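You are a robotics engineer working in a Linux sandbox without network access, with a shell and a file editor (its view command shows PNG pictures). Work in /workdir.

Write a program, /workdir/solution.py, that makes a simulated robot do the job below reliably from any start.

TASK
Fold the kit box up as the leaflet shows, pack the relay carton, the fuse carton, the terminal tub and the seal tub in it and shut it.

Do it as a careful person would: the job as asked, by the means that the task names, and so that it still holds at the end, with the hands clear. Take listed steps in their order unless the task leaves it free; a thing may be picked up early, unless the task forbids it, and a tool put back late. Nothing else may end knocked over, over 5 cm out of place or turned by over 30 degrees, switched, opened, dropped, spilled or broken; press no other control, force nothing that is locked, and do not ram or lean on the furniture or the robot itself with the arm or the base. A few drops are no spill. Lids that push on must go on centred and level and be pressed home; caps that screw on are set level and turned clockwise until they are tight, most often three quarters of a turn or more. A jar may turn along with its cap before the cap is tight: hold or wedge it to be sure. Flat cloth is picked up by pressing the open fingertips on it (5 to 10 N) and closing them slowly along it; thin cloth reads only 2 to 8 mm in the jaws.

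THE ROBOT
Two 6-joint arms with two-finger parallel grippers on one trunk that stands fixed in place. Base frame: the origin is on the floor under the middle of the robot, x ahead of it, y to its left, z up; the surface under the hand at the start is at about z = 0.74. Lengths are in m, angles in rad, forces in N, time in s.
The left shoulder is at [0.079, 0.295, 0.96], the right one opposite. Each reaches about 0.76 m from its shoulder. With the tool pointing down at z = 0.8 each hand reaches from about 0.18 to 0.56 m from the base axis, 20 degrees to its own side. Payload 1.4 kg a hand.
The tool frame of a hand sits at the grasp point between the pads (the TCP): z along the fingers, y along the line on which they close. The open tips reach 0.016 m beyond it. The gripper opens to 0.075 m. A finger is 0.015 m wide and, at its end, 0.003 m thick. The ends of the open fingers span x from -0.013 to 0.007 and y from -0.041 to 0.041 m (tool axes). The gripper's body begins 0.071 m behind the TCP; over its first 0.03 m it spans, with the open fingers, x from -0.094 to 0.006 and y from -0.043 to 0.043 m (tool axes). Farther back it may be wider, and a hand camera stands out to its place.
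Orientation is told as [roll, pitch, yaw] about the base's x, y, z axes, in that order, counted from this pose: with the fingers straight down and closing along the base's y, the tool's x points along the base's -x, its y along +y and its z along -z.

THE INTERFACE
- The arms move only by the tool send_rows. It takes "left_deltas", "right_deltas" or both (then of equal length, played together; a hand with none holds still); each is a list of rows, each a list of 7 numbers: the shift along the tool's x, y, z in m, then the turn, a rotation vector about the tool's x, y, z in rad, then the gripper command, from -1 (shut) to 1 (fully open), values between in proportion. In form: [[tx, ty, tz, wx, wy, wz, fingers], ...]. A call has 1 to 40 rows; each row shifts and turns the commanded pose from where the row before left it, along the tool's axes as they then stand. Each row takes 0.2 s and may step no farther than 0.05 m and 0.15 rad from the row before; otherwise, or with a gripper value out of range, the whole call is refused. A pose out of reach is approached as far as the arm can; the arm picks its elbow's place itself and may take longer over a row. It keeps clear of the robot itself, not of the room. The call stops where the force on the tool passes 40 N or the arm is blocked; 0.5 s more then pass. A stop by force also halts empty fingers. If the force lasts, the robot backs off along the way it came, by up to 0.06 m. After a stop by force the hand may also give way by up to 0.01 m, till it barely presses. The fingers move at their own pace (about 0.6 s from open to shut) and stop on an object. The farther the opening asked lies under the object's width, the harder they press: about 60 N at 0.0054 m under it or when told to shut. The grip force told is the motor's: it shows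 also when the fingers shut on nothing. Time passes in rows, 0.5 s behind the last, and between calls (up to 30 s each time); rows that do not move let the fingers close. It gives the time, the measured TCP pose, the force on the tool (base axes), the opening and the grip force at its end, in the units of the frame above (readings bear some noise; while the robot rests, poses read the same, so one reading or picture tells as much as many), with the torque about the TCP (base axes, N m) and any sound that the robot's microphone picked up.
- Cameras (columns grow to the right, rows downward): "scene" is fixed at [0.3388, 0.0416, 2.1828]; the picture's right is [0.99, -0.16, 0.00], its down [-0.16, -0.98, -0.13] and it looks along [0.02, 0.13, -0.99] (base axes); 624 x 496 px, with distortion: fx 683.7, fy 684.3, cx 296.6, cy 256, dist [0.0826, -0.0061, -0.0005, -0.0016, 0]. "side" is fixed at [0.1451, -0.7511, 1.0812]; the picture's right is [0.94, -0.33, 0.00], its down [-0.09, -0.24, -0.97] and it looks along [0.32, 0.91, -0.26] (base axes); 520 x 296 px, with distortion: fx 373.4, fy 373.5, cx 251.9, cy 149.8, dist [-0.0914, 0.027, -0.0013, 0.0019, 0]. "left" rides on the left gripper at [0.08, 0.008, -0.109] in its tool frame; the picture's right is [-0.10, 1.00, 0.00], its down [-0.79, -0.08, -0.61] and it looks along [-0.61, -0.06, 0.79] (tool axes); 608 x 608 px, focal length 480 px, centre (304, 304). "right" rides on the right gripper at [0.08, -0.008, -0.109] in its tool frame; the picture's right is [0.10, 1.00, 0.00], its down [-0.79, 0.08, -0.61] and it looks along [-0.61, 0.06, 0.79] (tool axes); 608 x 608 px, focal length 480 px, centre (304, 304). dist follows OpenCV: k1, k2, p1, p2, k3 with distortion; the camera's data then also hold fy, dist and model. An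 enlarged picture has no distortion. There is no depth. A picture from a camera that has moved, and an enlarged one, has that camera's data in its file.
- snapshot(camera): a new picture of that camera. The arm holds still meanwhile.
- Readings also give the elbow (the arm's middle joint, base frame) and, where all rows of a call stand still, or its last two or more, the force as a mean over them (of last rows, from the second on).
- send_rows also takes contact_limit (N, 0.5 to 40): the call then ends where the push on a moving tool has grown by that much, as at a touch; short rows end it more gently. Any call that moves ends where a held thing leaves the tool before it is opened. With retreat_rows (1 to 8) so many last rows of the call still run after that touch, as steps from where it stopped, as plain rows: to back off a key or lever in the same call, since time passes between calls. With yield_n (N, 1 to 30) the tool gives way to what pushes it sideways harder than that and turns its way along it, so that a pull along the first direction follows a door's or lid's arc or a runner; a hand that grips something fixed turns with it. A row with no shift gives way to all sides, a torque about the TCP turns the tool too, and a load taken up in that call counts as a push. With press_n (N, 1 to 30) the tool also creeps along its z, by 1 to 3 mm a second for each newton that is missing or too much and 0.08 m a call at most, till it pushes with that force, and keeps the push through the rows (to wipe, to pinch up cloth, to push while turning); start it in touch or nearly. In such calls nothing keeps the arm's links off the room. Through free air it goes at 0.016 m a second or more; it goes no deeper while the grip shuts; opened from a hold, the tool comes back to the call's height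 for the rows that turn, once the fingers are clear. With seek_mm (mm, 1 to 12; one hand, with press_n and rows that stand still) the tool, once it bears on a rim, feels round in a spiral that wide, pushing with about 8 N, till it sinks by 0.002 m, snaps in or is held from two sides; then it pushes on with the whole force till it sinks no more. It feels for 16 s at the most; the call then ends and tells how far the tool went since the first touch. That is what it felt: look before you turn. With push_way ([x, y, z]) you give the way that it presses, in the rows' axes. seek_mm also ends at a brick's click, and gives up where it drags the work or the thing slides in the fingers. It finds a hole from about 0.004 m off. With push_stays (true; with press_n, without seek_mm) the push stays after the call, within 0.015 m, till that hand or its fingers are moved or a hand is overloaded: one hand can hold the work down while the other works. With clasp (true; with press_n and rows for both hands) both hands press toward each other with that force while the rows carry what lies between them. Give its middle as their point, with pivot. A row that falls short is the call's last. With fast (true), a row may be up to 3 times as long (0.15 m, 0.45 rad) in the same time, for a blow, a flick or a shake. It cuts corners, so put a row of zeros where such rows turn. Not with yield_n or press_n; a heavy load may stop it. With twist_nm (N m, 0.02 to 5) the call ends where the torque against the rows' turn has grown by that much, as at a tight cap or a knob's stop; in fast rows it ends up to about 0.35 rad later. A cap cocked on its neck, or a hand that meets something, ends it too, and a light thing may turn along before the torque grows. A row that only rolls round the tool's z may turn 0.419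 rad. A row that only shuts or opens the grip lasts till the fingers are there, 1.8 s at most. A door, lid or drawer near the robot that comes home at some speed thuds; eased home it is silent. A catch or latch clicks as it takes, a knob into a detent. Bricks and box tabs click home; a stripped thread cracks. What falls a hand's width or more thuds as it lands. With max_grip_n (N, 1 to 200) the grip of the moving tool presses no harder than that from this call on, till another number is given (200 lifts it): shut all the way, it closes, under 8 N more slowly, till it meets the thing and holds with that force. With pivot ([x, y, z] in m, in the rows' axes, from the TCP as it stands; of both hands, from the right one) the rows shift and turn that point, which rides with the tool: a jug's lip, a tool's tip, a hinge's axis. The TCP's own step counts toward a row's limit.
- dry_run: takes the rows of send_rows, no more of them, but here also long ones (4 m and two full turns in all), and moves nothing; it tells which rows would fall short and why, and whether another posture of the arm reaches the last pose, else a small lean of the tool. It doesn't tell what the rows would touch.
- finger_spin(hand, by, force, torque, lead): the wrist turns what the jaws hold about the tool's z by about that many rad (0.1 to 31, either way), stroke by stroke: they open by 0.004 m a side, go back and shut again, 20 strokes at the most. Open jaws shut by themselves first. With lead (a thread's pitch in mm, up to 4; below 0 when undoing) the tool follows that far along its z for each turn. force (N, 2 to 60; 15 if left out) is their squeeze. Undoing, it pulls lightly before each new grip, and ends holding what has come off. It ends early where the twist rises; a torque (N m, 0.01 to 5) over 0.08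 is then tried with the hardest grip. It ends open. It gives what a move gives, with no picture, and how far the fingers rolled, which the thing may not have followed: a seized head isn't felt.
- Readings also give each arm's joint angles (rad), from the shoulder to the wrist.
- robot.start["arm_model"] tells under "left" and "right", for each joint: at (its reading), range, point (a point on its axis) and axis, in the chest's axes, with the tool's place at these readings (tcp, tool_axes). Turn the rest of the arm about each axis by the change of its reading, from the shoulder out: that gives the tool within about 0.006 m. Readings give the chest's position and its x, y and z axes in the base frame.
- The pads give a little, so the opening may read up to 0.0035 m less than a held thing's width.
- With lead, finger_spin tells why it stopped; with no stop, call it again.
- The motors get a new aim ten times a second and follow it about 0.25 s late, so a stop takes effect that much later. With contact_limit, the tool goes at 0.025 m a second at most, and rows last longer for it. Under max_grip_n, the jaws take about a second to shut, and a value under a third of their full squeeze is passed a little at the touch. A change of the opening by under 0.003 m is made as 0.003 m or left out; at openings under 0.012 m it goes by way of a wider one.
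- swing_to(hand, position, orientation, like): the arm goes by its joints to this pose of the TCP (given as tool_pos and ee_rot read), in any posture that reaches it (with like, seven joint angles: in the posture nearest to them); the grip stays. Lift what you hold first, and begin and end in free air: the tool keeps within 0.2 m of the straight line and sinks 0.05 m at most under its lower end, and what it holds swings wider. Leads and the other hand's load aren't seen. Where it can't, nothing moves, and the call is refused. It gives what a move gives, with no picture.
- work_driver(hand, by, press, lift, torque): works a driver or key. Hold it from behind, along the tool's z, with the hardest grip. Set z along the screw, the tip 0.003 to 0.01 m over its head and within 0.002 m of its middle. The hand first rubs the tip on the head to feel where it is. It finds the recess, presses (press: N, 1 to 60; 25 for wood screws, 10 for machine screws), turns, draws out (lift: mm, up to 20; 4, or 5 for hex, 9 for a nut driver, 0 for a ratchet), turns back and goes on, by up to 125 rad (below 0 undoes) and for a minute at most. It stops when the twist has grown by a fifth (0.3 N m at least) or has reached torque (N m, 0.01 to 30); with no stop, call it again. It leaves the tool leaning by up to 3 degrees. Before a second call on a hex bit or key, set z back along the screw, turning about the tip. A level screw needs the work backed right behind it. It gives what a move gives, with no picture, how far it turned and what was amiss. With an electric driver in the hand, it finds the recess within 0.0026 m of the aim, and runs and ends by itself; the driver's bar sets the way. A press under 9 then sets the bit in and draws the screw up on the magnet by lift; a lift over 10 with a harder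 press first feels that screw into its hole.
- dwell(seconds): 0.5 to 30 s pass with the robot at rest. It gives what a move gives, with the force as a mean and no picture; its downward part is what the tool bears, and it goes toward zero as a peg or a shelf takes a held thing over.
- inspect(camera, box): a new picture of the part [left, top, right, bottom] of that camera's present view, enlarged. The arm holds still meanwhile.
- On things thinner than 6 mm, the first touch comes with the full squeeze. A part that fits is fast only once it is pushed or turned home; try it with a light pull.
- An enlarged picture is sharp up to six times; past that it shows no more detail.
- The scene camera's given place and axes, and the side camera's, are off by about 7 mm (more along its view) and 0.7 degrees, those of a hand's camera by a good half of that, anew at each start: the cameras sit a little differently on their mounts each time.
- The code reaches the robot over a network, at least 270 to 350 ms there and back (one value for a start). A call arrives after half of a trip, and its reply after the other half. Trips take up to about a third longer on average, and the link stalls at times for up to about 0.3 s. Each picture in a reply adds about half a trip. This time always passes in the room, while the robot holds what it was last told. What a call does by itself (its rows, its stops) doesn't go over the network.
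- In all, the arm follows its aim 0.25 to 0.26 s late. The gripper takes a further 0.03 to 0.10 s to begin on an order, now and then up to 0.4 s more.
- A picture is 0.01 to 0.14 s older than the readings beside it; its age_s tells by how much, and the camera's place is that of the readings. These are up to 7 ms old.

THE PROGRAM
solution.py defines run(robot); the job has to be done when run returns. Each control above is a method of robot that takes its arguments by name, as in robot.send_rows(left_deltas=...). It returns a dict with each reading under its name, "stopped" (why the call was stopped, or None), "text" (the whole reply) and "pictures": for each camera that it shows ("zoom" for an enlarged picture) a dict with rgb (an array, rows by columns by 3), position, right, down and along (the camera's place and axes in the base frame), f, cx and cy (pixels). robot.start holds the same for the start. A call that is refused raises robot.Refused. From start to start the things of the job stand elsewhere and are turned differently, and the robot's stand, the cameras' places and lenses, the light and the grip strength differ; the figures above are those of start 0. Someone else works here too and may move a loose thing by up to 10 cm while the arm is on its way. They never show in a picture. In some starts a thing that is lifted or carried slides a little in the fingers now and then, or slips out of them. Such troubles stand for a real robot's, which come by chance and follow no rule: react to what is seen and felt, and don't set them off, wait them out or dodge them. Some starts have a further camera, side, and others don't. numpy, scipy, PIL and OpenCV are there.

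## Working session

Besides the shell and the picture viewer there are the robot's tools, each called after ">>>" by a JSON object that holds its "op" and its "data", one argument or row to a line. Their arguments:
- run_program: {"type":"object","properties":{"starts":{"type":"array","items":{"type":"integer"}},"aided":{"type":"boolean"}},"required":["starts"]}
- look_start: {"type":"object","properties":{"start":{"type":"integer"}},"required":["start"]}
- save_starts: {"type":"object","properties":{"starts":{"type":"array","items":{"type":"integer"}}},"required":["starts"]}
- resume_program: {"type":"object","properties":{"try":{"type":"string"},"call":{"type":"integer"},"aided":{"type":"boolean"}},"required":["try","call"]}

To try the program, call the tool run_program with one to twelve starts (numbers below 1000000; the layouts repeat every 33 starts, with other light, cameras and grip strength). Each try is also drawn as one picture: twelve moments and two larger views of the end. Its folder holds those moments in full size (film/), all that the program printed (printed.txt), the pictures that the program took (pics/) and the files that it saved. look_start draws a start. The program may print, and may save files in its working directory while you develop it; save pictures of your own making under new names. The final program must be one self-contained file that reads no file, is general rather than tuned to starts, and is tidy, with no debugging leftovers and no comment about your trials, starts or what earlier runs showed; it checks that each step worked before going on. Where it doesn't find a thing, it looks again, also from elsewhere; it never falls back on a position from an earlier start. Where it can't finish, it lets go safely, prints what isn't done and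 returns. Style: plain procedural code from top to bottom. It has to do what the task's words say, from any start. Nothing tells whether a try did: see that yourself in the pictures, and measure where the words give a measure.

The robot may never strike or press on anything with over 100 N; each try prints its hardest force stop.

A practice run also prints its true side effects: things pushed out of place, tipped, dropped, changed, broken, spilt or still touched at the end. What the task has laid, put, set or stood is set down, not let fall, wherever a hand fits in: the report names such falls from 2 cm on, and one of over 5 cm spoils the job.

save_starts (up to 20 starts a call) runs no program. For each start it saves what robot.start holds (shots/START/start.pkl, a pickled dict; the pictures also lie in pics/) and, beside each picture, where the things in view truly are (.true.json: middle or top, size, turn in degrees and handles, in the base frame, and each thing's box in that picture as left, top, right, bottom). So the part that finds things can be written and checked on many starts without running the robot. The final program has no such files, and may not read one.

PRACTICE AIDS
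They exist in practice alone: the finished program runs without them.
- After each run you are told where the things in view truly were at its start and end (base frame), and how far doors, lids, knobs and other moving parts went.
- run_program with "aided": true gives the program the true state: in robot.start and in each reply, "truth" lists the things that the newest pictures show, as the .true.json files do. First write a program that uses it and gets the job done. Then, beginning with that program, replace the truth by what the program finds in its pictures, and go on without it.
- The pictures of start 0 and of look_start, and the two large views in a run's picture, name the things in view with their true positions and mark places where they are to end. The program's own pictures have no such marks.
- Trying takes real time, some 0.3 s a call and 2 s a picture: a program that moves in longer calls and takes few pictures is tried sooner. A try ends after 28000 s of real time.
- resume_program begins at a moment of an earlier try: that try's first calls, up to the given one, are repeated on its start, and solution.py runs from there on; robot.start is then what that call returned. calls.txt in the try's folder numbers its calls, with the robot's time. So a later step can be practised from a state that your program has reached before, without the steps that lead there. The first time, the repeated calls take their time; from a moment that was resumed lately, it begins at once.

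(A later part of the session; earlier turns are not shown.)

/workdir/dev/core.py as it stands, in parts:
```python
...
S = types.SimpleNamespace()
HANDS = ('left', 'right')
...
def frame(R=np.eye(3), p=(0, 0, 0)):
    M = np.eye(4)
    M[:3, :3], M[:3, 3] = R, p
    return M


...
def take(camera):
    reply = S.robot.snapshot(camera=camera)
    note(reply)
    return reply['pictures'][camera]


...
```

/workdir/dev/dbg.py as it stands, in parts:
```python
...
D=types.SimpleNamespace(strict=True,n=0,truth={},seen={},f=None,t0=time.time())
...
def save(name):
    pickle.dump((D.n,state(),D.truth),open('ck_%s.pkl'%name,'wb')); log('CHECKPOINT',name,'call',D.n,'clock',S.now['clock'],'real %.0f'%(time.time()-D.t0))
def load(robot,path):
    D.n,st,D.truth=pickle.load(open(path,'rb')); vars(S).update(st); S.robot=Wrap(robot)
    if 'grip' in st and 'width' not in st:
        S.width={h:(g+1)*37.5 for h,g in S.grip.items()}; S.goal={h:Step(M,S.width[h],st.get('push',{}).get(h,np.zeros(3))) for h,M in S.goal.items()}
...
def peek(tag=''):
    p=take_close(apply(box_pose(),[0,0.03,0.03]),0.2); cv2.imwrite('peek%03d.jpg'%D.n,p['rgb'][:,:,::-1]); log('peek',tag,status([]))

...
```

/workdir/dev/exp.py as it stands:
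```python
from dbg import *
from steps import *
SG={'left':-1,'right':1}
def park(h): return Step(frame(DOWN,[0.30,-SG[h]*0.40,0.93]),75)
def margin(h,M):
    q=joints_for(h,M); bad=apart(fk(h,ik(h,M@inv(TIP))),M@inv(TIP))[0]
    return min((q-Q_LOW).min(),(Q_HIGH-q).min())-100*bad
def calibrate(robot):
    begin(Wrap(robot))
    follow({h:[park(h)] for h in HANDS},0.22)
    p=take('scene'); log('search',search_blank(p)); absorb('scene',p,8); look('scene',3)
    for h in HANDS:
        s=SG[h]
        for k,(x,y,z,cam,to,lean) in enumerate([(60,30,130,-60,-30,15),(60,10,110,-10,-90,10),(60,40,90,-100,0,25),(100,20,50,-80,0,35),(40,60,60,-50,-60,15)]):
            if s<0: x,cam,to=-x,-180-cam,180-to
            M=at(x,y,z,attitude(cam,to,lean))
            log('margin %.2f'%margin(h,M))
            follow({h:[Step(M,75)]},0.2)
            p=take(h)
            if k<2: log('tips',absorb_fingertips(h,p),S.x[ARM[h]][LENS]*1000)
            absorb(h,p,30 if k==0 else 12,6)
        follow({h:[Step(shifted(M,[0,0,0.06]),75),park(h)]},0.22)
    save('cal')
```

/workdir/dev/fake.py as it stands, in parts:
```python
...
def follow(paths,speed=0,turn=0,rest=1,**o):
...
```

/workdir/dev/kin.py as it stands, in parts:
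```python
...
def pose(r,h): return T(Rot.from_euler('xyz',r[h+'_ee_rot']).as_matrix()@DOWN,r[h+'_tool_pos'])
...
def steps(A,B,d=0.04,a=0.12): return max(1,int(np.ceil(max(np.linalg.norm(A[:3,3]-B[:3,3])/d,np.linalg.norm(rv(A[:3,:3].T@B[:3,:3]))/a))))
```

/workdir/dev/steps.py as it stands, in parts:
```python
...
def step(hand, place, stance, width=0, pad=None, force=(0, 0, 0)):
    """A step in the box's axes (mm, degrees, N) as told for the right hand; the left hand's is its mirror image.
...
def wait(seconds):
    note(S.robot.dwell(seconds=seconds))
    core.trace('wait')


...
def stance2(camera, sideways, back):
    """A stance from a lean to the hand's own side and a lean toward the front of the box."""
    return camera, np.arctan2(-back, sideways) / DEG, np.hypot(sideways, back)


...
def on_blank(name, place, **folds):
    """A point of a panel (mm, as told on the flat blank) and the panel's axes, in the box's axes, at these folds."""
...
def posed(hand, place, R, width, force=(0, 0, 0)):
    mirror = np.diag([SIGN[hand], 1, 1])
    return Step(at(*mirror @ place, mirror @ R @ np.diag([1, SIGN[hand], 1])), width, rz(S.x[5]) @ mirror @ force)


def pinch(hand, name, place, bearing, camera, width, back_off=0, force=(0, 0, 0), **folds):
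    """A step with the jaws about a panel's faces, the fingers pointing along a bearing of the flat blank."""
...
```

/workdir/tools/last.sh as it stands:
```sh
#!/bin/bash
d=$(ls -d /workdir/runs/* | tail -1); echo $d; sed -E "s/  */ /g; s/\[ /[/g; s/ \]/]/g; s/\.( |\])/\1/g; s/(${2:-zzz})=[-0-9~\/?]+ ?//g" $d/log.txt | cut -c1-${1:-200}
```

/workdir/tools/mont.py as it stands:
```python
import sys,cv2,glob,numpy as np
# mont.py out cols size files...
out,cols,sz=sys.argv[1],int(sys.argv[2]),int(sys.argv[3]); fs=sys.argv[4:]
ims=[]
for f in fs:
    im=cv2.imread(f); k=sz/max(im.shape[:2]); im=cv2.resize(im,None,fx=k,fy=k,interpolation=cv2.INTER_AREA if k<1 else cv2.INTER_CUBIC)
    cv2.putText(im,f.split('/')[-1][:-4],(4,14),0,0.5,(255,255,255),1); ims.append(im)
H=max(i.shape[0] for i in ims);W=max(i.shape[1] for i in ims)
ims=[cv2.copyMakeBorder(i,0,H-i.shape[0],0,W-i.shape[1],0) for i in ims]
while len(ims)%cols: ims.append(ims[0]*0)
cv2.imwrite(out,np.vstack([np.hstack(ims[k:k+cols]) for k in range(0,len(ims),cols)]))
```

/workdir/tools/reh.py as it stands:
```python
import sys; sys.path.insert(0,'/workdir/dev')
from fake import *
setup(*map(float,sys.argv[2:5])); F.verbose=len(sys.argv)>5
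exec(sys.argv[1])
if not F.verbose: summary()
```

```bash
cd /workdir; tools/last.sh 200 'rside|lside|rfe|lfe|front|top|inner|rbe|lbe' | tail -18; d=$(ls -d runs/* | tail -1); python3 tools/mont.py view/a.jpg 4 360 $d/side*.jpg
```

```text
[182] hold_corner L[-5.9 -62.3 45.4] e[-5.9 -0.3 -0.6] F[-5 -2 21] w0 | lid=20 rwing=2 flap=79 (395 5 741 y-90 t0)
[183] run R[59 151.2 89.6] e[-1 -0.7 -2.2] F[1 -9 1] w0 | back=38 lid=19 rwing=1 flap=79 (321 12 741 y-89 t0)
[184] run R[63 8.3 92.5] e[3 -4.6 -5.1] F[0 3 -1] w0 | back=71 lid=28 rwing=1 flap=79 (321 12 741 y-89 t0)
[185] run L[-15.7 -80.4 61.6] e[-0.7 -0.4 -0.4] F[1 2 0] w0 | back=61 lid=26 rwing=1 flap=79 (304 11 741 y-99 t0)
[186] run R[63.5 1.9 77.7] e[3.5 4.3 2.8] F[2 4 3] w0 | back=50 lid=40 rwing=1 flap=79 (299 13 741 y-101 t0)
[187] CHECKPOINT ajar call 187 clock 523.6 real 28
[188] run L[-17.6 -44.7 66.5] e[-2.6 11.3 5.5] F[-1 -2 1] w0 | back=50 lid=40 rwing=1 flap=79 (299 13 741 y-101 t0)
[190] run L[-14.4 -45 61.1] e[0.6 12 7.1] F[0 1 2] w0 R[61.5 -0.7 70.1] e[1.5 5.9 8.2] F[3 1 6] w0 | back=38 lid=55 rwing=1 flap=79 (297 18 741 y-101 t0)
[192] run L[-14.8 -73.7 60.6] e[0.2 1.3 0.6] F[1 3 -2] w0 | back=38 lid=56 rwing=1 flap=79 (297 18 741 y-101 t0)
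[193] CHECKPOINT tucked call 193 clock 532.9 real 40
[194] run R[66.1 -5 46.4] e[6.1 8.5 -1.9] F[2 0 4] w0 | back=32 lid=94 rwing=1 flap=79 (304 18 770 y-101 t25)
[195] run R[69.2 -6.6 39.4] e[9.2 6.9 -8.9] F[3 1 9] w0 | back=25 lid=101 rwing=1 flap=79 (303 18 770 y-102 t25)
[196] run R[71 -8.5 37.6] e[11 5 -10.7] F[2 1 14] w0 | back=25 lid=101 rwing=1 flap=79 (303 18 770 y-102 t25)
[198] wait | back=25 lid=101 rwing=1 flap=79 (303 18 770 y-102 t25) t546 real 58
[199] run R[62.5 -7.6 58.9] e[2.5 0.9 0.6] F[-1 -1 -2] w0 | back=28 lid=71 rwing=1 flap=79 (293 25 744 y-102 t2)
[200] wait | back=28 lid=71 rwing=1 flap=79 (293 25 744 y-102 t2) t550 real 63
[202] run R[62.8 -7.4 86.4] e[2.8 1.1 -1.9] F[0 0 -2] w0 | back=34 lid=59 rwing=1 flap=79 (293 25 741 y-102 t0)
[203] wait | back=34 lid=59 rwing=1 flap=79 (293 25 741 y-102 t0) t556 real 69
```

View /workdir/view/a.jpg

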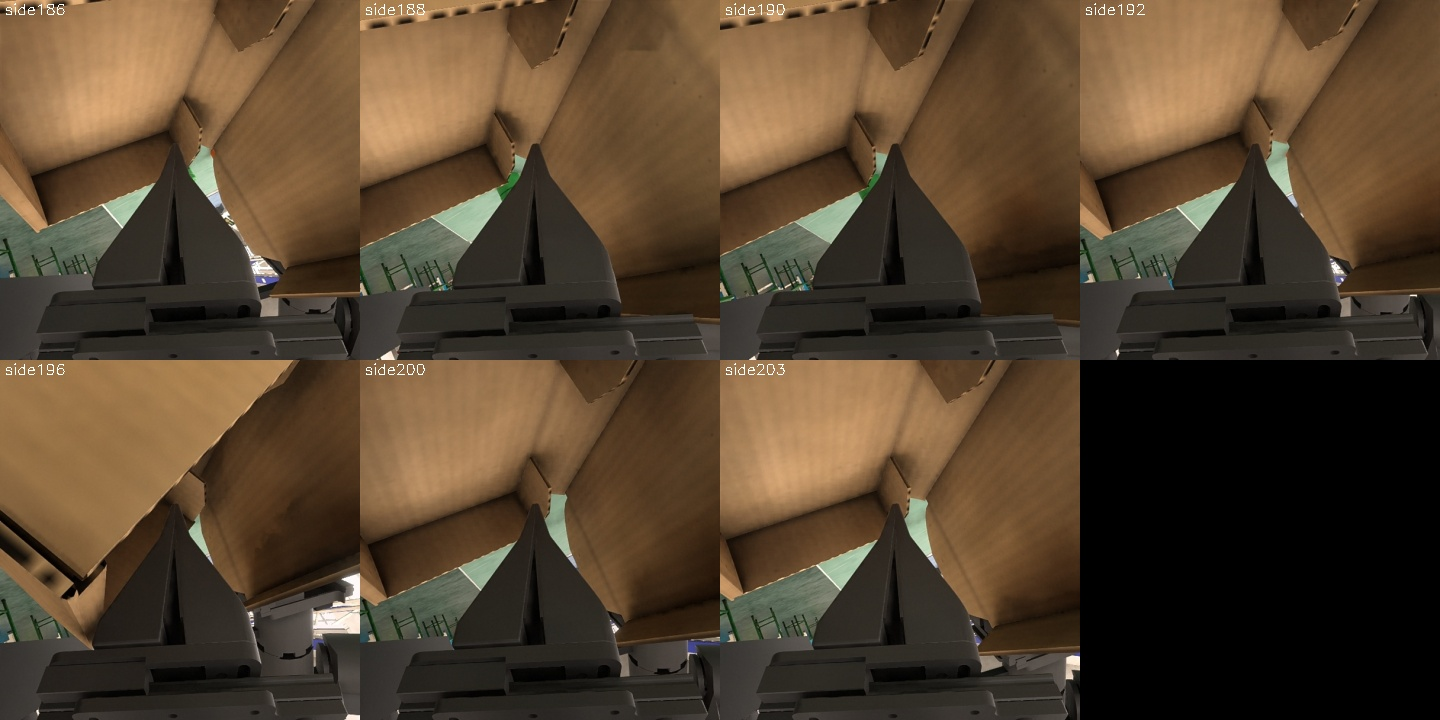

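```bash
cd /workdir
cat >> dev/steps.py <<'E'


def on_wing(hand, back, lid, wing, push=0, clear=0):
    point, _ = on_blank('rwing', (103, 195, -1.5), back=back, lid=lid, rwing=wing)
    return step(hand, point + [2.5 + clear, 0, 0], stance2(-90, 48, 10), force=(-push, 0, 0))


def guide_wings(path):
    follow({hand: [on_wing(hand, *p) for p in path] for hand in HANDS}, 0.03, rest=2)
E
python3 tools/reh.py "
tray(); folds(back=41,lid=20,flap=79,rwing=64,lwing=64); stand_by('left'); stand_by('right')
for p in ((41,20,64,0,25),(43,21,64),(52,27,85,1.5),(58,32,97,2),(76,50,97,2),(88,66,97,2)):
    folds(back=p[0],lid=p[1],rwing=p[2],lwing=p[2]); guide_wings([p])
" 0.391 0.004 -89 v
cat > solution.py <<'E'
import sys; sys.path.insert(0,'/workdir/dev')
from exp import *
def run(robot):
    load(robot,'/workdir/runs/041_start24/ck_wings.pkl')
    S.x[0],S.x[1]=0.391,0.004
    def pic():
        for h in HANDS: cv2.imwrite('side%03d.jpg'%D.n,take(h)['rgb'][:,:,::-1])
    for p in ((41,20,64,0,25),(43,21,66,.3),(47,24,76,1),(52,27,87,1.5),(58,32,97,2),(66,40,97,2),(76,50,97,2),(84,58,97,2),(88,66,97,2)):
        guide_wings([p])
        if p[0] in (43,58,84): pic()
    save('guided')
    guide_wings([(88,66,90,0),(88,66,90,0,25)]); wait(2); pic(); peek(); save('ajar')
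E
```

```text
lift_hand l    j 0.47 l4@0 gap 545 fore/fore@0 x 80 fore z 244 body 
stand_by l     j 0.54 l4@0 gap 488 body/finger@0 x 323 finger z 155 body 
lift_hand r    j 0.47 r4@0 gap 488 body/finger@0 x 80 fore z 244 body 
stand_by r     j 0.54 r4@0 gap 300 body/body@0 x 325 finger z 155 body 
guide_wings l+r j 0.73 r5@0 gap 237 finger/finger@0 x 419 finger z 136 body card 21 finger/lwing@0
guide_wings l+r j 0.74 r5@0 gap 187 finger/finger@0 x 491 finger z 138 body card -1 finger/lwing@0
guide_wings l+r j 0.73 r5@0 gap 160 CMD finger/finger@0 x 465 finger z 146 body card 0 finger/rwing@0
guide_wings l+r j 0.74 r5@0 gap 149 CMD finger/finger@0 x 445 finger z 146 body card 1 finger/lwing@0
guide_wings l+r j 0.74 r5@0 gap 150 CMD finger/finger@0 x 379 body z 123 body card -1 finger/lwing@0
guide_wings l+r j 0.75 r5@0 gap 151 CMD finger/finger@0 x 247 cam z 86 body card -1 finger/lwing@0
```

>>> {"op": "resume_program", "data": {
  "try": "041_start24",
  "call": 199,
  "aided": true
}}

```text
start 24: the program ran to its end; ended at 604 s after 20 calls; force stops 0; side effects: none; picture: runs/050_start24/film.png
truly, at the start (base frame, m): kit box middle [0.393, 0.037, 0.741], turned -81.0 degrees; relay carton middle [0.569, 0.239, 0.755], turned -139.0 degrees; kit box inside top [0.395, 0.038, 0.743], turned -81.0 degrees; fuse carton middle [0.562, 0.323, 0.75], turned -135.0 degrees; terminal tub middle [0.363, -0.221, 0.753], turned -41.0 degrees; seal tub middle [0.435, -0.215, 0.751], turned 36.0 degrees; kit box right front ear middle [0.321, -0.084, 0.741], turned to -0.0 degrees (shut 90.0, open 0.0); kit box right side middle [0.411, -0.069, 0.741], turned to 0.0 degrees (shut 90.0, open 0.0); kit box front wall middle [0.306,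 0.023, 0.741], turned to -0.0 degrees (shut 90.0, open 0.0); kit box wall top middle [0.281, 0.019, 0.741], turned to -0.0 degrees (shut 90.0, open 0.0); kit box inner wall middle [0.257, 0.015, 0.741], turned to -0.0 degrees (shut 90.0, open 0.0); kit box right back ear middle [0.497, -0.055, 0.741], turned to 0.0 degrees (shut 90.0, open 0.0); kit box back wall middle [0.48, 0.052, 0.741], turned to -0.0 degrees (shut 90.0, open 0.0); kit box left front ear middle [0.286, 0.129, 0.741], turned to -0.0 degrees (shut 90.0, open 0.0); kit box left side middle [0.375, 0.144, 0.741], turned to 0.0 degrees (shut 90.0, open 0.0); kit box right lid wing middle [0.581, -0.031, 0.741], turned to 0.0 degrees (shut 90.0, open 0.0)
truly, at the end (base frame, m): kit box middle [0.332, 0.003, 0.741], turned -89.0 degrees; relay carton middle [0.569, 0.239, 0.755], turned -139.0 degrees; kit box inside top [0.334, 0.003, 0.743], turned -89.0 degrees; fuse carton middle [0.562, 0.323, 0.75], turned -135.0 degrees; terminal tub middle [0.363, -0.221, 0.753], turned -41.0 degrees; seal tub middle [0.435, -0.215, 0.751], turned 36.0 degrees; kit box right side middle [0.333, -0.084, 0.763], turned to 88.7 degrees (shut 90.0, open 0.0); kit box left side middle [0.331, 0.088, 0.763], turned to 91.7 degrees (shut 90.0, open 0.0); kit box right back ear middle [0.397, -0.059, 0.763], turned to 88.6 degrees (shut 90.0, open 0.0); kit box left back ear middle [0.395, 0.065, 0.762], turned to 87.8 degrees (shut 90.0, open 0.0); kit box left lid wing middle [0.452, 0.093, 0.831], turned to 64.7 degrees (shut 90.0, open 0.0); kit box right lid wing middle [0.455, -0.084, 0.831], turned to 65.7 degrees (shut 90.0, open 0.0); kit box back wall middle [0.416, 0.004, 0.755], turned to 38.8 degrees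 (shut 90.0, open 0.0); kit box lid middle [0.464, 0.005, 0.821], turned to 19.7 degrees (shut 90.0, open 0.0); kit box wall top middle [0.269, 0.002, 0.785], turned to 83.3 degrees (shut 90.0, open 0.0); kit box inner wall middle [0.272, 0.002, 0.764], turned to 95.7 degrees (shut 90.0, open 0.0)
truly, parts that move: kit box right front ear turns from 90 (shut) to 0 (open) degrees: -0 at the start, -0 to 89.5 on the way, 89.5 at the end; kit box right side turns from 90 (shut) to 0 (open) degrees: 0 at the start, 0 to 88.7 on the way, 88.7 at the end; kit box front wall turns from 90 (shut) to 0 (open) degrees: -0 at the start, -0 to -0 on the way, -0 at the end; kit box wall top turns from 90 (shut) to 0 (open) degrees: -0 at the start, -0 to 83.3 on the way, 83.3 at the end; kit box inner wall turns from 90 (shut) to 0 (open) degrees: -0 at the start, -0 to 95.7 on the way, 95.7 at the end; kit box right back ear turns from 90 (shut) to 0 (open) degrees: 0 at the start, 0 to 88.6 on the way, 88.6 at the end; kit box back wall turns from 90 (shut) to 0 (open) degrees: -0 at the start, -0 to 46.5 on the way, 38.8 at the end; kit box left front ear turns from 90 (shut) to 0 (open) degrees: -0 at the start, -0 to 89.6 on the way, 89.6 at the end
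```

```bash
cd /workdir; tools/last.sh 220 'rside|lside|rfe|lfe|front|top|inner|rbe|lbe' | tail -18; d=$(ls -d runs/* | tail -1); python3 tools/mont.py view/a.jpg 4 360 $d/side*.jpg
```

```text
/workdir/runs/050_start24
[200] guide_wings L[-120.2 122.7 111.7] e[-0 -2.1 -1.5] F[0 0 0] w0 R[121.2 124 111] e[1.1 -0.7 -2.1] F[0 -5 0] w0 | back=41 lid=20 rwing=64 lwing=63 flap=79 (396 5 741 y-89 t0)
[201] guide_wings L[-96.9 117.3 111.5] e[-2.4 -1.7 -4.2] F[0 4 -1] w0 R[97.1 118.8 111.4] e[2.6 -0.2 -4.2] F[1 5 0] w0 | back=41 lid=20 rwing=67 lwing=65 flap=79 (396 4 742 y-89 t0)
[204] guide_wings L[-91.9 103.7 116.1] e[-0.8 -1.4 -4.1] F[-2 5 0] w0 R[93.2 104.8 115.5] e[2 -0.2 -4.7] F[2 5 -1] w0 | back=44 lid=20 rwing=75 lwing=74 flap=79 (391 4 742 y-89 t1)
[205] guide_wings L[-87.9 87.1 120] e[-0.6 -2 -3.2] F[-3 6 -1] w0 R[89.7 89.3 119.9] e[2.4 0.2 -3.3] F[3 5 -1] w0 | back=45 lid=20 rwing=82 lwing=83 flap=79 (381 4 743 y-89 t2)
[206] guide_wings L[-83.4 66.7 120.9] e[0.2 -2 -2.5] F[-3 5 -1] w0 R[85.5 68.6 120.8] e[1.9 -0.1 -2.6] F[3 5 0] w0 | back=46 lid=20 rwing=91 lwing=91 flap=79 (362 4 744 y-89 t2)
[209] guide_wings L[-82.7 37.4 115.3] e[1 -3.2 -1.9] F[-2 4 0] w0 R[85 40.9 115.1] e[1.4 0.3 -2.1] F[3 4 -1] w0 | back=46 lid=21 rwing=92 lwing=92 flap=79 (332 2 741 y-89 t0)
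[210] guide_wings L[-79.1 8.1 101] e[4.6 -1.9 0.8] F[0 4 0] w0 R[80.1 8.2 100.6] e[-3.6 -1.8 0.4] F[-1 3 -1] w0 | back=39 lid=20 rwing=66 lwing=65 flap=79 (332 3 741 y-89 t0)
[211] guide_wings L[-77.4 -11.2 83.1] e[6.2 -2.2 2.5] F[1 3 0] w0 R[81.3 -10.1 81.4] e[-2.4 -1.1 0.8] F[0 3 -2] w0 | back=39 lid=20 rwing=66 lwing=65 flap=79 (332 3 741 y-89 t0)
[214] guide_wings L[-78.2 -20.5 66.1] e[5.5 -2.8 2.7] F[-1 1 2] w0 R[80.4 -20.7 63.2] e[-3.2 -3 -0.2] F[0 1 2] w0 | back=39 lid=20 rwing=66 lwing=65 (332 3 741 y-89 t0)
[214] CHECKPOINT guided call 214 clock 596.4 real 34
[215] guide_wings L[-110.7 -21.1 60.6] e[0.5 -3.5 -2.8] F[1 1 -2] w0 R[114.5 -20.2 58.4] e[3.3 -2.5 -5.1] F[-1 0 -3] w0 | back=39 lid=20 rwing=66 lwing=65 (332 3 741 y-89 t0)
[216] wait | back=39 lid=20 rwing=66 lwing=65 (332 3 741 y-89 t0) t602 real 38
[219] peek | back=39 lid=20 rwing=66 lwing=65 (332 3 741 y-89 t0)
[219] CHECKPOINT ajar call 219 clock 601.7 real 41
```

View /workdir/view/a.jpg

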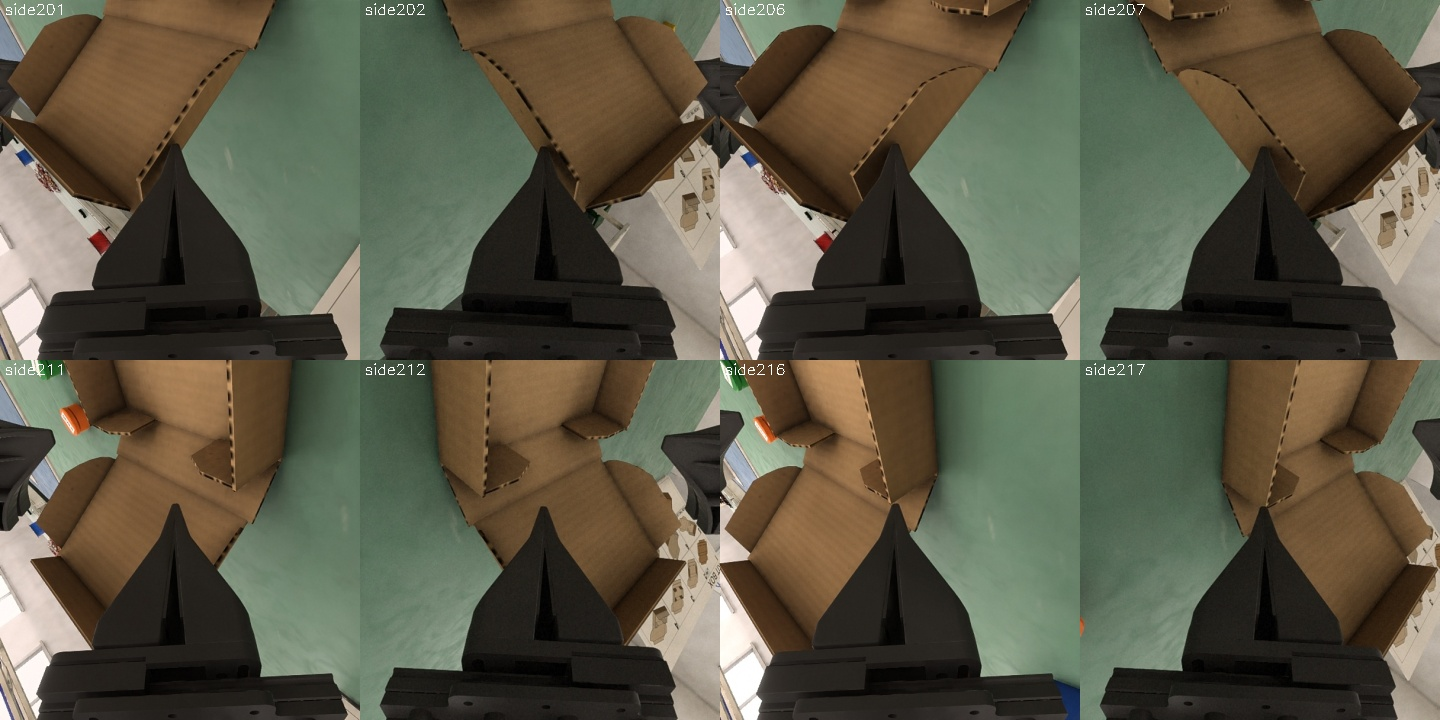

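```bash
cd /workdir; python3 - <<'E'
s=open('dev/steps.py').read()
s=s.replace("""def on_wing(hand, back, lid, wing, push=0, clear=0):
    point, _ = on_blank('rwing', (103, 195, -1.5), back=back, lid=lid, rwing=wing)
    return step(hand, point + [2.5 + clear, 0, 0], stance2(-90, 48, 10), force=(-push, 0, 0))""","""def on_wing(hand, back, lid, wing, along, push=0, down=0, clear=0):
    point, _ = on_blank('rwing', (100, 109.8 + along, -1.5), back=back, lid=lid, rwing=wing)
    return step(hand, point + [2.5 + clear, 0, 0], stance2(-90, 48, 10), force=(-push, 0, -down))""")
open('dev/steps.py','w').write(s)
E
cat > solution.py <<'E'
import sys; sys.path.insert(0,'/workdir/dev')
from exp import *
def run(robot):
    load(robot,'/workdir/runs/041_start24/ck_wings.pkl')
    S.x[0],S.x[1]=0.391,0.004
    def pic():
        for h in HANDS: cv2.imwrite('side%03d.jpg'%D.n,take(h)['rgb'][:,:,::-1])
    for p in ((41,20,64,100,0,0,25),(41,20,66,100,.3),(42,21,85,100,1.8),(43,22,102,100,2.8),(48,27,102,97,2.8,.5),(54,32,102,94,2.8,.5),(62,38,102,91,2.8,.5),(70,44,102,89,2.8,.5),(78,50,102,87,2.8,.5),(85,56,102,85,2.8,.5),(88,64,102,85,2.8,.5)):
        guide_wings([p])
        if p[0] in (43,62,85): pic()
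    save('guided')
    guide_wings([(88,64,90,85,0),(88,64,90,85,0,0,25)]); wait(2); pic(); peek(); save('ajar')
E
```

```text
(no output)
```

>>> {"op": "resume_program", "data": {
  "try": "041_start24",
  "call": 199,
  "aided": true
}}

```text
start 24: the program ran to its end; ended at 607 s after 22 calls; force stops 0; side effects: none; picture: runs/051_start24/film.png
truly, at the start (base frame, m): kit box middle [0.393, 0.037, 0.741], turned -81.0 degrees; relay carton middle [0.569, 0.239, 0.755], turned -139.0 degrees; kit box inside top [0.395, 0.038, 0.743], turned -81.0 degrees; fuse carton middle [0.562, 0.323, 0.75], turned -135.0 degrees; terminal tub middle [0.363, -0.221, 0.753], turned -41.0 degrees; seal tub middle [0.435, -0.215, 0.751], turned 36.0 degrees; kit box right front ear middle [0.321, -0.084, 0.741], turned to -0.0 degrees (shut 90.0, open 0.0); kit box right side middle [0.411, -0.069, 0.741], turned to 0.0 degrees (shut 90.0, open 0.0); kit box front wall middle [0.306, 0.023, 0.741], turned to -0.0 degrees (shut 90.0, open 0.0); kit box wall top middle [0.281, 0.019, 0.741], turned to -0.0 degrees (shut 90.0, open 0.0); kit box inner wall middle [0.257, 0.015, 0.741], turned to -0.0 degrees (shut 90.0, open 0.0); kit box right back ear middle [0.497, -0.055, 0.741], turned to 0.0 degrees (shut 90.0, open 0.0); kit box back wall middle [0.48, 0.052, 0.741], turned to -0.0 degrees (shut 90.0, open 0.0); kit box left front ear middle [0.286, 0.129, 0.741], turned to -0.0 degrees (shut 90.0, open 0.0); kit box left side middle [0.375, 0.144, 0.741], turned to 0.0 degrees (shut 90.0, open 0.0); kit box right lid wing middle [0.581, -0.031, 0.741], turned to 0.0 degrees (shut 90.0, open 0.0)
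truly, at the end (base frame, m): kit box middle [0.387, 0.004, 0.741], turned -89.0 degrees; relay carton middle [0.569, 0.239, 0.755], turned -139.0 degrees; kit box inside top [0.389, 0.004, 0.743], turned -89.0 degrees; fuse carton middle [0.562, 0.323, 0.75], turned -135.0 degrees; terminal tub middle [0.363, -0.221, 0.753], turned -41.0 degrees; seal tub middle [0.435, -0.215, 0.751], turned 36.0 degrees; kit box right side middle [0.389, -0.083, 0.763], turned to 88.7 degrees (shut 90.0, open 0.0); kit box left side middle [0.386, 0.089, 0.763], turned to 91.7 degrees (shut 90.0, open 0.0); kit box right front ear middle [0.325, -0.057, 0.764], turned to 89.5 degrees (shut 90.0, open 0.0); kit box left front ear middle [0.323, 0.061, 0.762], turned to 89.6 degrees (shut 90.0, open 0.0); kit box left back ear middle [0.45, 0.066, 0.762], turned to 87.8 degrees (shut 90.0, open 0.0); kit box right back ear middle [0.452, -0.058, 0.763], turned to 88.6 degrees (shut 90.0, open 0.0); kit box left lid wing middle [0.504, 0.095, 0.833], turned to 64.7 degrees (shut 90.0, open 0.0); kit box right lid wing middle [0.507, -0.083, 0.833], turned to 65.7 degrees (shut 90.0, open 0.0); kit box wall top middle [0.324, 0.002, 0.785], turned to 83.3 degrees (shut 90.0, open 0.0); kit box inner wall middle [0.328, 0.003, 0.764], turned to 95.7 degrees (shut 90.0, open 0.0)
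truly, parts that move: kit box right front ear turns from 90 (shut) to 0 (open) degrees: -0 at the start, -0 to 89.5 on the way, 89.5 at the end; kit box right side turns from 90 (shut) to 0 (open) degrees: 0 at the start, 0 to 88.7 on the way, 88.7 at the end; kit box front wall turns from 90 (shut) to 0 (open) degrees: -0 at the start, -0 to 89.4 on the way, 89.4 at the end; kit box wall top turns from 90 (shut) to 0 (open) degrees: -0 at the start, -0 to 83.3 on the way, 83.3 at the end; kit box inner wall turns from 90 (shut) to 0 (open) degrees: -0 at the start, -0 to 95.7 on the way, 95.7 at the end; kit box right back ear turns from 90 (shut) to 0 (open) degrees: 0 at the start, 0 to 88.6 on the way, 88.6 at the end; kit box back wall turns from 90 (shut) to 0 (open) degrees: -0 at the start, -0 to 55.7 on the way, 40.4 at the end; kit box left front ear turns from 90 (shut) to 0 (open) degrees: -0 at the start, -0 to 89.6 on the way, 89.6 at the end
```

```bash
cd /workdir; tools/last.sh 220 'rside|lside|rfe|lfe|front|top|inner|rbe|lbe' | tail -18; d=$(ls -d runs/* | tail -1); python3 tools/mont.py view/a.jpg 4 360 $d/side*.jpg
```

```text
/workdir/runs/051_start24
[200] guide_wings L[-118 131.9 122.6] e[0.9 -2.4 -2.3] F[0 -4 0] w0 R[120.8 134.9 122.2] e[2 0.6 -2.6] F[0 -5 0] w0 | back=41 lid=20 rwing=64 lwing=63 flap=79 (396 5 741 y-89 t0)
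[201] guide_wings L[-94.1 131.2 123.7] e[-0.8 -2.8 -1.3] F[0 0 0] w0 R[95.1 133.8 122.8] e[1.8 -0.1 -2.1] F[1 2 2] w0 | back=41 lid=20 rwing=64 lwing=64 flap=79 (396 4 741 y-90 t0)
[202] guide_wings L[-88.2 126.9 124.3] e[-0.4 -1.5 -3.3] F[-2 5 -1] w0 R[90.5 128.2 122.6] e[2.7 -0.2 -5] F[1 5 -1] w0 | back=43 lid=21 rwing=74 lwing=76 flap=79 (396 4 742 y-90 t0)
[203] guide_wings L[-83.3 122.9 125.7] e[-0.8 -1.4 -3.5] F[-4 2 -1] w0 R[85.4 125.2 124.6] e[3 0.8 -4.5] F[3 6 -1] w0 | back=44 lid=21 rwing=89 lwing=91 flap=79 (395 4 742 y-89 t0)
[206] guide_wings L[-82.9 103 129.4] e[-0.5 -0.4 -2.6] F[-4 6 0] w0 R[85.6 104.5 127.1] e[3.1 1 -4.9] F[3 6 0] w0 | back=50 lid=24 rwing=90 lwing=93 flap=79 (394 4 741 y-89 t0)
[207] guide_wings L[-82.9 80.3 128.4] e[-0.4 -0.5 -3.2] F[-4 5 0] w0 R[84.3 81.5 126.7] e[1.8 0.7 -4.8] F[4 5 0] w0 | back=56 lid=26 rwing=92 lwing=94 flap=79 (391 5 742 y-90 t0)
[208] guide_wings L[-75.1 49.8 124.2] e[7.4 -3.7 -2] F[-1 4 0] w0 R[77.4 50.6 123.1] e[-5.1 -3 -3.1] F[0 4 -2] w0 | back=40 lid=20 rwing=66 lwing=65 flap=79 (387 4 741 y-89 t0)
[211] guide_wings L[-74.6 25.9 116.1] e[7.8 -3 -0.2] F[0 5 0] w0 R[77.9 26.3 113.5] e[-4.6 -2.6 -2.8] F[1 3 -1] w0 | back=40 lid=20 rwing=66 lwing=65 flap=79 (387 4 741 y-89 t0)
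[212] guide_wings L[-75.4 4.2 102.6] e[7.1 -3.8 1.1] F[1 3 -1] w0 R[78.2 3.4 99.7] e[-4.3 -4.6 -1.8] F[1 3 -1] w0 | back=40 rwing=66 lwing=65 (387 4 741 y-89 t0)
[213] guide_wings L[-74.9 -10.4 87.1] e[7.6 -3.5 2.8] F[-1 3 -1] w0 R[77.1 -10.2 85.3] e[-5.4 -3.3 0.9] F[0 3 0] w0 | back=40 rwing=66 lwing=65 (387 4 741 y-89 t0)
[216] guide_wings L[-75.3 -19.4 71.2] e[7.2 -4.1 2.2] F[-1 1 2] w0 R[77.4 -18.3 69.3] e[-5 -3 0.3] F[1 0 1] w0 | back=40 rwing=66 lwing=65 (387 4 741 y-89 t0)
[216] CHECKPOINT guided call 216 clock 600.1 real 37
[217] guide_wings L[-111.5 -17.6 65.9] e[-0.3 -2.2 -3.1] F[0 4 -3] w0 R[113.8 -17.4 65.4] e[2.6 -2.1 -3.5] F[-1 2 -2] w0 | back=40 rwing=66 lwing=65 (387 4 741 y-89 t0)
[218] wait | back=40 rwing=66 lwing=65 (387 4 741 y-89 t0) t605 real 41
[221] peek | rwing=66 lwing=65 (387 4 741 y-89 t0)
[221] CHECKPOINT ajar call 221 clock 605.4 real 43
```

View /workdir/view/a.jpg

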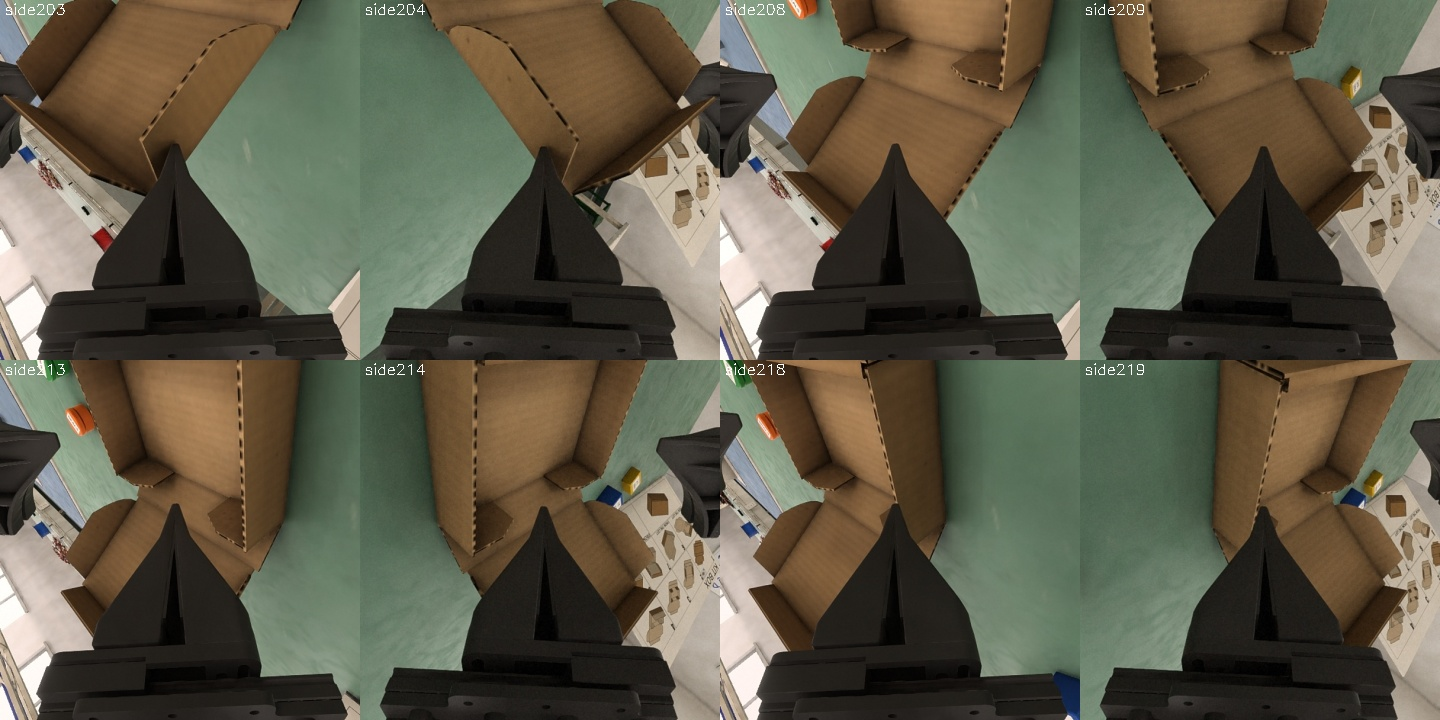

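```bash
cd /workdir; python3 - <<'E'
s=open('dev/steps.py').read()
i=s.index('def on_wing(')
s=s[:i]+'''def fork(hand, back, lid, x, along, behind=0, push=0, down=0, drive=0, width=24, bearing=210):
    """The open jaws astride the lid's side edge: one finger behind the lid, the other on the wing."""
    point, axes = on_blank('lid', (x, 109.8 + along, width / 2 - 1.5 - behind), back=back, lid=lid)
    turned = pinch(hand, 'lid', (0, 0), bearing, 1, 0, back=np.interp(back + lid, (60, 150), (66, 130)), lid=0).pose
    there = posed(hand, point, np.eye(3), width, drive * axes[:, 2] - [push, 0, down])
    return there._replace(pose=frame(turned[:3, :3], there.pose[:3, 3]))


def guide_wings(path, **options):
    follow({hand: [fork(hand, *p, **options) for p in path] for hand in HANDS}, 0.03, rest=2)
'''
open('dev/steps.py','w').write(s)
E
for b in 210 220; do python3 tools/reh.py "
tray(); folds(back=41,lid=20,flap=79,rwing=64,lwing=64); F.verbose=False; stand_by('left'); stand_by('right'); F.verbose=True
for p,w in (((41,20,120,92,4),64),((43,21,76,92,4,2.5),112),((62,30,76,88,0,2.5),112),((78,45,76,85,0,2.5),112),((88,64,76,85,0,2.5),112),((88,64,110,85,3,0),90)):
    folds(back=p[0],lid=p[1],rwing=w,lwing=w); guide_wings([p],bearing=$b)
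" 0.391 0.004 -89 v; done
```

```text
guide_wings l+r j -0.43 r3@0 gap 236 finger/finger@0 x 398 cam z 78 cam card 19 finger/lwing@0
guide_wings l+r j -0.37 r3@0 gap 122 CMD finger/finger@0 x 493 cam z 80 cam card -1 finger/rwing@0
guide_wings l+r j 0.44 r5@0 gap 123 CMD finger/finger@0 x 439 finger z 89 cam card -1 finger/lid@0
guide_wings l+r j 0.52 r5@0 gap 126 CMD finger/finger@0 x 348 finger z 77 cam card -1 finger/lid@0
guide_wings l+r j 0.32 l3@0 gap 128 CMD finger/finger@0 x 249 wrist z 42 cam card -1 finger/lid@0
guide_wings l+r j 0.30 l3@0 gap 214 finger/finger@0 x 258 wrist z 45 cam card 23 finger/rwing@0
guide_wings l+r j -0.56 r3@0 gap 225 finger/finger@0 x 420 finger z 100 cam card 20 finger/lwing@0
guide_wings l+r j -0.52 r3@0 gap 123 CMD finger/finger@0 x 488 finger z 101 cam card -1 finger/rwing@0
guide_wings l+r j 0.30 r4@0 gap 117 CMD finger/finger@0 x 442 finger z 115 cam card -1 finger/rwing@0
guide_wings l+r j 0.70 r5@0 gap 120 CMD finger/finger@0 x 348 finger z 102 cam card -1 finger/lid@0
guide_wings l+r j 0.33 l3@0 gap 121 CMD finger/finger@0 x 262 finger z 63 cam card -1 finger/lid@0
guide_wings l+r j 0.28 l3@0 gap 207 finger/finger@0 x 265 finger z 66 cam card 22 finger/lwing@0
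```

```bash
cd /workdir; python3 - <<'E'
s=open('dev/steps.py').read()
s=s.replace("width=24, bearing=210):","width=24, bearing=None, slope=None):")
s=s.replace("""    turned = pinch(hand, 'lid', (0, 0), bearing, 1, 0, back=np.interp(back + lid, (60, 150), (66, 130)), lid=0).pose""","""    bearing = bearing or np.interp(back + lid, (60, 150), (196, 220))
    turned = pinch(hand, 'lid', (0, 0), bearing, 1, 0, back=slope or np.interp(back + lid, (60, 150), (74, 122)), lid=0).pose""")
open('dev/steps.py','w').write(s)
E
python3 tools/reh.py "
tray(); folds(back=41,lid=20,flap=79,rwing=64,lwing=64)
for b in (188,196,204,212):
    print(b,*['%d: %.2f@%d z%.0f'%(s,*jm('right',fork('right',41,20,120,88,4,bearing=b,slope=s)),1000*low('right',fork('right',41,20,120,88,4,bearing=b,slope=s))[0]) for s in (62,70,78,86)])
for b in (204,212,220,228):
    print(b,*['%d: %.2f@%d z%.0f'%(s,*jm('left',fork('left',88,64,76,85,4,bearing=b,slope=s)),1000*low('left',fork('left',88,64,76,85,4,bearing=b,slope=s))[0]) for s in (110,120,130,140)])
" 0.391 0.004 -89 v
```

```text
188 62: -0.28@4 z28 70: 0.10@5 z25 78: 0.10@5 z25 86: 0.10@5 z26
196 62: -0.37@4 z44 70: 0.07@4 z43 78: 0.24@5 z43 86: 0.24@5 z45
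204 62: -0.49@4 z60 70: -0.05@3 z63 78: 0.31@4 z63 86: 0.38@5 z65
212 62: -0.62@4 z77 70: -0.32@3 z81 78: 0.24@4 z84 86: 0.52@5 z86
204 110: 0.53@3 z32 120: 0.43@3 z32 130: 0.34@3 z34 140: 0.14@4 z37
212 110: 0.55@3 z52 120: 0.43@3 z50 130: 0.32@3 z50 140: 0.23@4 z51
220 110: 0.58@3 z72 120: 0.45@3 z69 130: 0.33@3 z67 140: 0.24@3 z65
228 110: 0.64@3 z92 120: 0.49@3 z88 130: 0.36@3 z83 140: 0.26@3 z79
```

```bash
cd /workdir; sed -i 's/(60, 150), (196, 220))/(60, 150), (200, 220))/; s/(60, 150), (74, 122))/(60, 150), (76, 124))/; s/drive=0, width=24, bearing/drive=0, width=25, bearing/' dev/steps.py
cat > solution.py <<'E'
import sys; sys.path.insert(0,'/workdir/dev')
from exp import *
def run(robot):
    load(robot,'/workdir/runs/041_start24/ck_wings.pkl')
    S.x[0],S.x[1]=0.391,0.004
    def pic():
        for h in HANDS: cv2.imwrite('side%03d.jpg'%D.n,take(h)['rgb'][:,:,::-1])
    for p in ((41,20,125,90,5),(41,20,94,90,5),(43,21,84,90,5,2),(44,21,74,90,4,3),(50,24,74,89,0,3,0.3),(58,27,74,88,0,3,.5),(68,32,74,87,0,3,.5,.3),(78,38,74,86,0,3,.5,.3),(86,46,74,85,0,3,.5,.5),(89,56,74,85,0,3,.5,.5),(90,64,74,85,0,3,.5,.5)):
        guide_wings([p])
        if p[0] in (44,68,89): pic()
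    save('guided')
    guide_wings([(90,64,84,85,0,0),(90,64,115,85,3)]); wait(2); pic(); peek(); save('ajar')
E
```

```text
(no output)
```

>>> {"op": "resume_program", "data": {
  "try": "041_start24",
  "call": 199,
  "aided": true
}}

```text
start 24: the program ran to its end; ended at 608 s after 22 calls; force stops 0; side effects: kit box lid is still touched; picture: runs/052_start24/film.png
truly, at the start (base frame, m): kit box middle [0.393, 0.037, 0.741], turned -81.0 degrees; relay carton middle [0.569, 0.239, 0.755], turned -139.0 degrees; kit box inside top [0.395, 0.038, 0.743], turned -81.0 degrees; fuse carton middle [0.562, 0.323, 0.75], turned -135.0 degrees; terminal tub middle [0.363, -0.221, 0.753], turned -41.0 degrees; seal tub middle [0.435, -0.215, 0.751], turned 36.0 degrees; kit box right front ear middle [0.321, -0.084, 0.741], turned to -0.0 degrees (shut 90.0, open 0.0); kit box right side middle [0.411, -0.069, 0.741], turned to 0.0 degrees (shut 90.0, open 0.0); kit box front wall middle [0.306, 0.023, 0.741], turned to -0.0 degrees (shut 90.0, open 0.0); kit box wall top middle [0.281, 0.019, 0.741], turned to -0.0 degrees (shut 90.0, open 0.0); kit box inner wall middle [0.257, 0.015, 0.741], turned to -0.0 degrees (shut 90.0, open 0.0); kit box right back ear middle [0.497, -0.055, 0.741], turned to 0.0 degrees (shut 90.0, open 0.0); kit box back wall middle [0.48, 0.052, 0.741], turned to -0.0 degrees (shut 90.0, open 0.0); kit box left front ear middle [0.286, 0.129, 0.741], turned to -0.0 degrees (shut 90.0, open 0.0); kit box left side middle [0.375, 0.144, 0.741], turned to 0.0 degrees (shut 90.0, open 0.0); kit box right lid wing middle [0.581, -0.031, 0.741], turned to 0.0 degrees (shut 90.0, open 0.0)
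truly, at the end (base frame, m): kit box middle [0.343, 0.022, 0.759], turned -81.0 degrees; relay carton middle [0.569, 0.239, 0.755], turned -139.0 degrees; kit box inside top [0.345, 0.023, 0.761], turned -81.0 degrees; fuse carton middle [0.562, 0.323, 0.75], turned -135.0 degrees; terminal tub middle [0.363, -0.221, 0.753], turned -41.0 degrees; seal tub middle [0.435, -0.215, 0.751], turned 36.0 degrees; kit box left lid wing middle [0.338, 0.127, 0.818], turned to 59.8 degrees (shut 90.0, open 0.0); kit box left back ear middle [0.396, 0.095, 0.767], turned to 90.0 degrees (shut 90.0, open 0.0); kit box right side middle [0.355, -0.058, 0.798], turned to 88.6 degrees (shut 90.0, open 0.0); kit box right lid wing middle [0.365, -0.048, 0.855], turned to 57.5 degrees (shut 90.0, open 0.0); kit box left side middle [0.33, 0.11, 0.763], turned to 91.7 degrees (shut 90.0, open 0.0); kit box lid middle [0.363, 0.043, 0.844], turned to 44.4 degrees (shut 90.0, open 0.0); kit box right back ear middle [0.414, -0.025, 0.793], turned to 90.0 degrees (shut 90.0, open 0.0); kit box back wall middle [0.408, 0.036, 0.78], turned to 90.6 degrees (shut 90.0, open 0.0); kit box right front ear middle [0.289, -0.041, 0.793], turned to 89.9 degrees (shut 90.0, open 0.0); kit box lid flap middle [0.305, 0.041, 0.877], turned to 78.9 degrees (shut 90.0, open 0.0)
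truly, parts that move: kit box right front ear turns from 90 (shut) to 0 (open) degrees: -0 at the start, -0 to 89.9 on the way, 89.9 at the end; kit box right side turns from 90 (shut) to 0 (open) degrees: 0 at the start, 0 to 88.7 on the way, 88.6 at the end; kit box front wall turns from 90 (shut) to 0 (open) degrees: -0 at the start, -0 to -0 on the way, -0 at the end; kit box wall top turns from 90 (shut) to 0 (open) degrees: -0 at the start, -0 to 83.3 on the way, 83.3 at the end; kit box inner wall turns from 90 (shut) to 0 (open) degrees: -0 at the start, -0 to 95.7 on the way, 95.7 at the end; kit box right back ear turns from 90 (shut) to 0 (open) degrees: 0 at the start, 0 to 90.5 on the way, 90 at the end; kit box back wall turns from 90 (shut) to 0 (open) degrees: -0 at the start, -0 to 90.6 on the way, 90.6 at the end; kit box left front ear turns from 90 (shut) to 0 (open) degrees: -0 at the start, -0 to 89.6 on the way, 89.6 at the end
```

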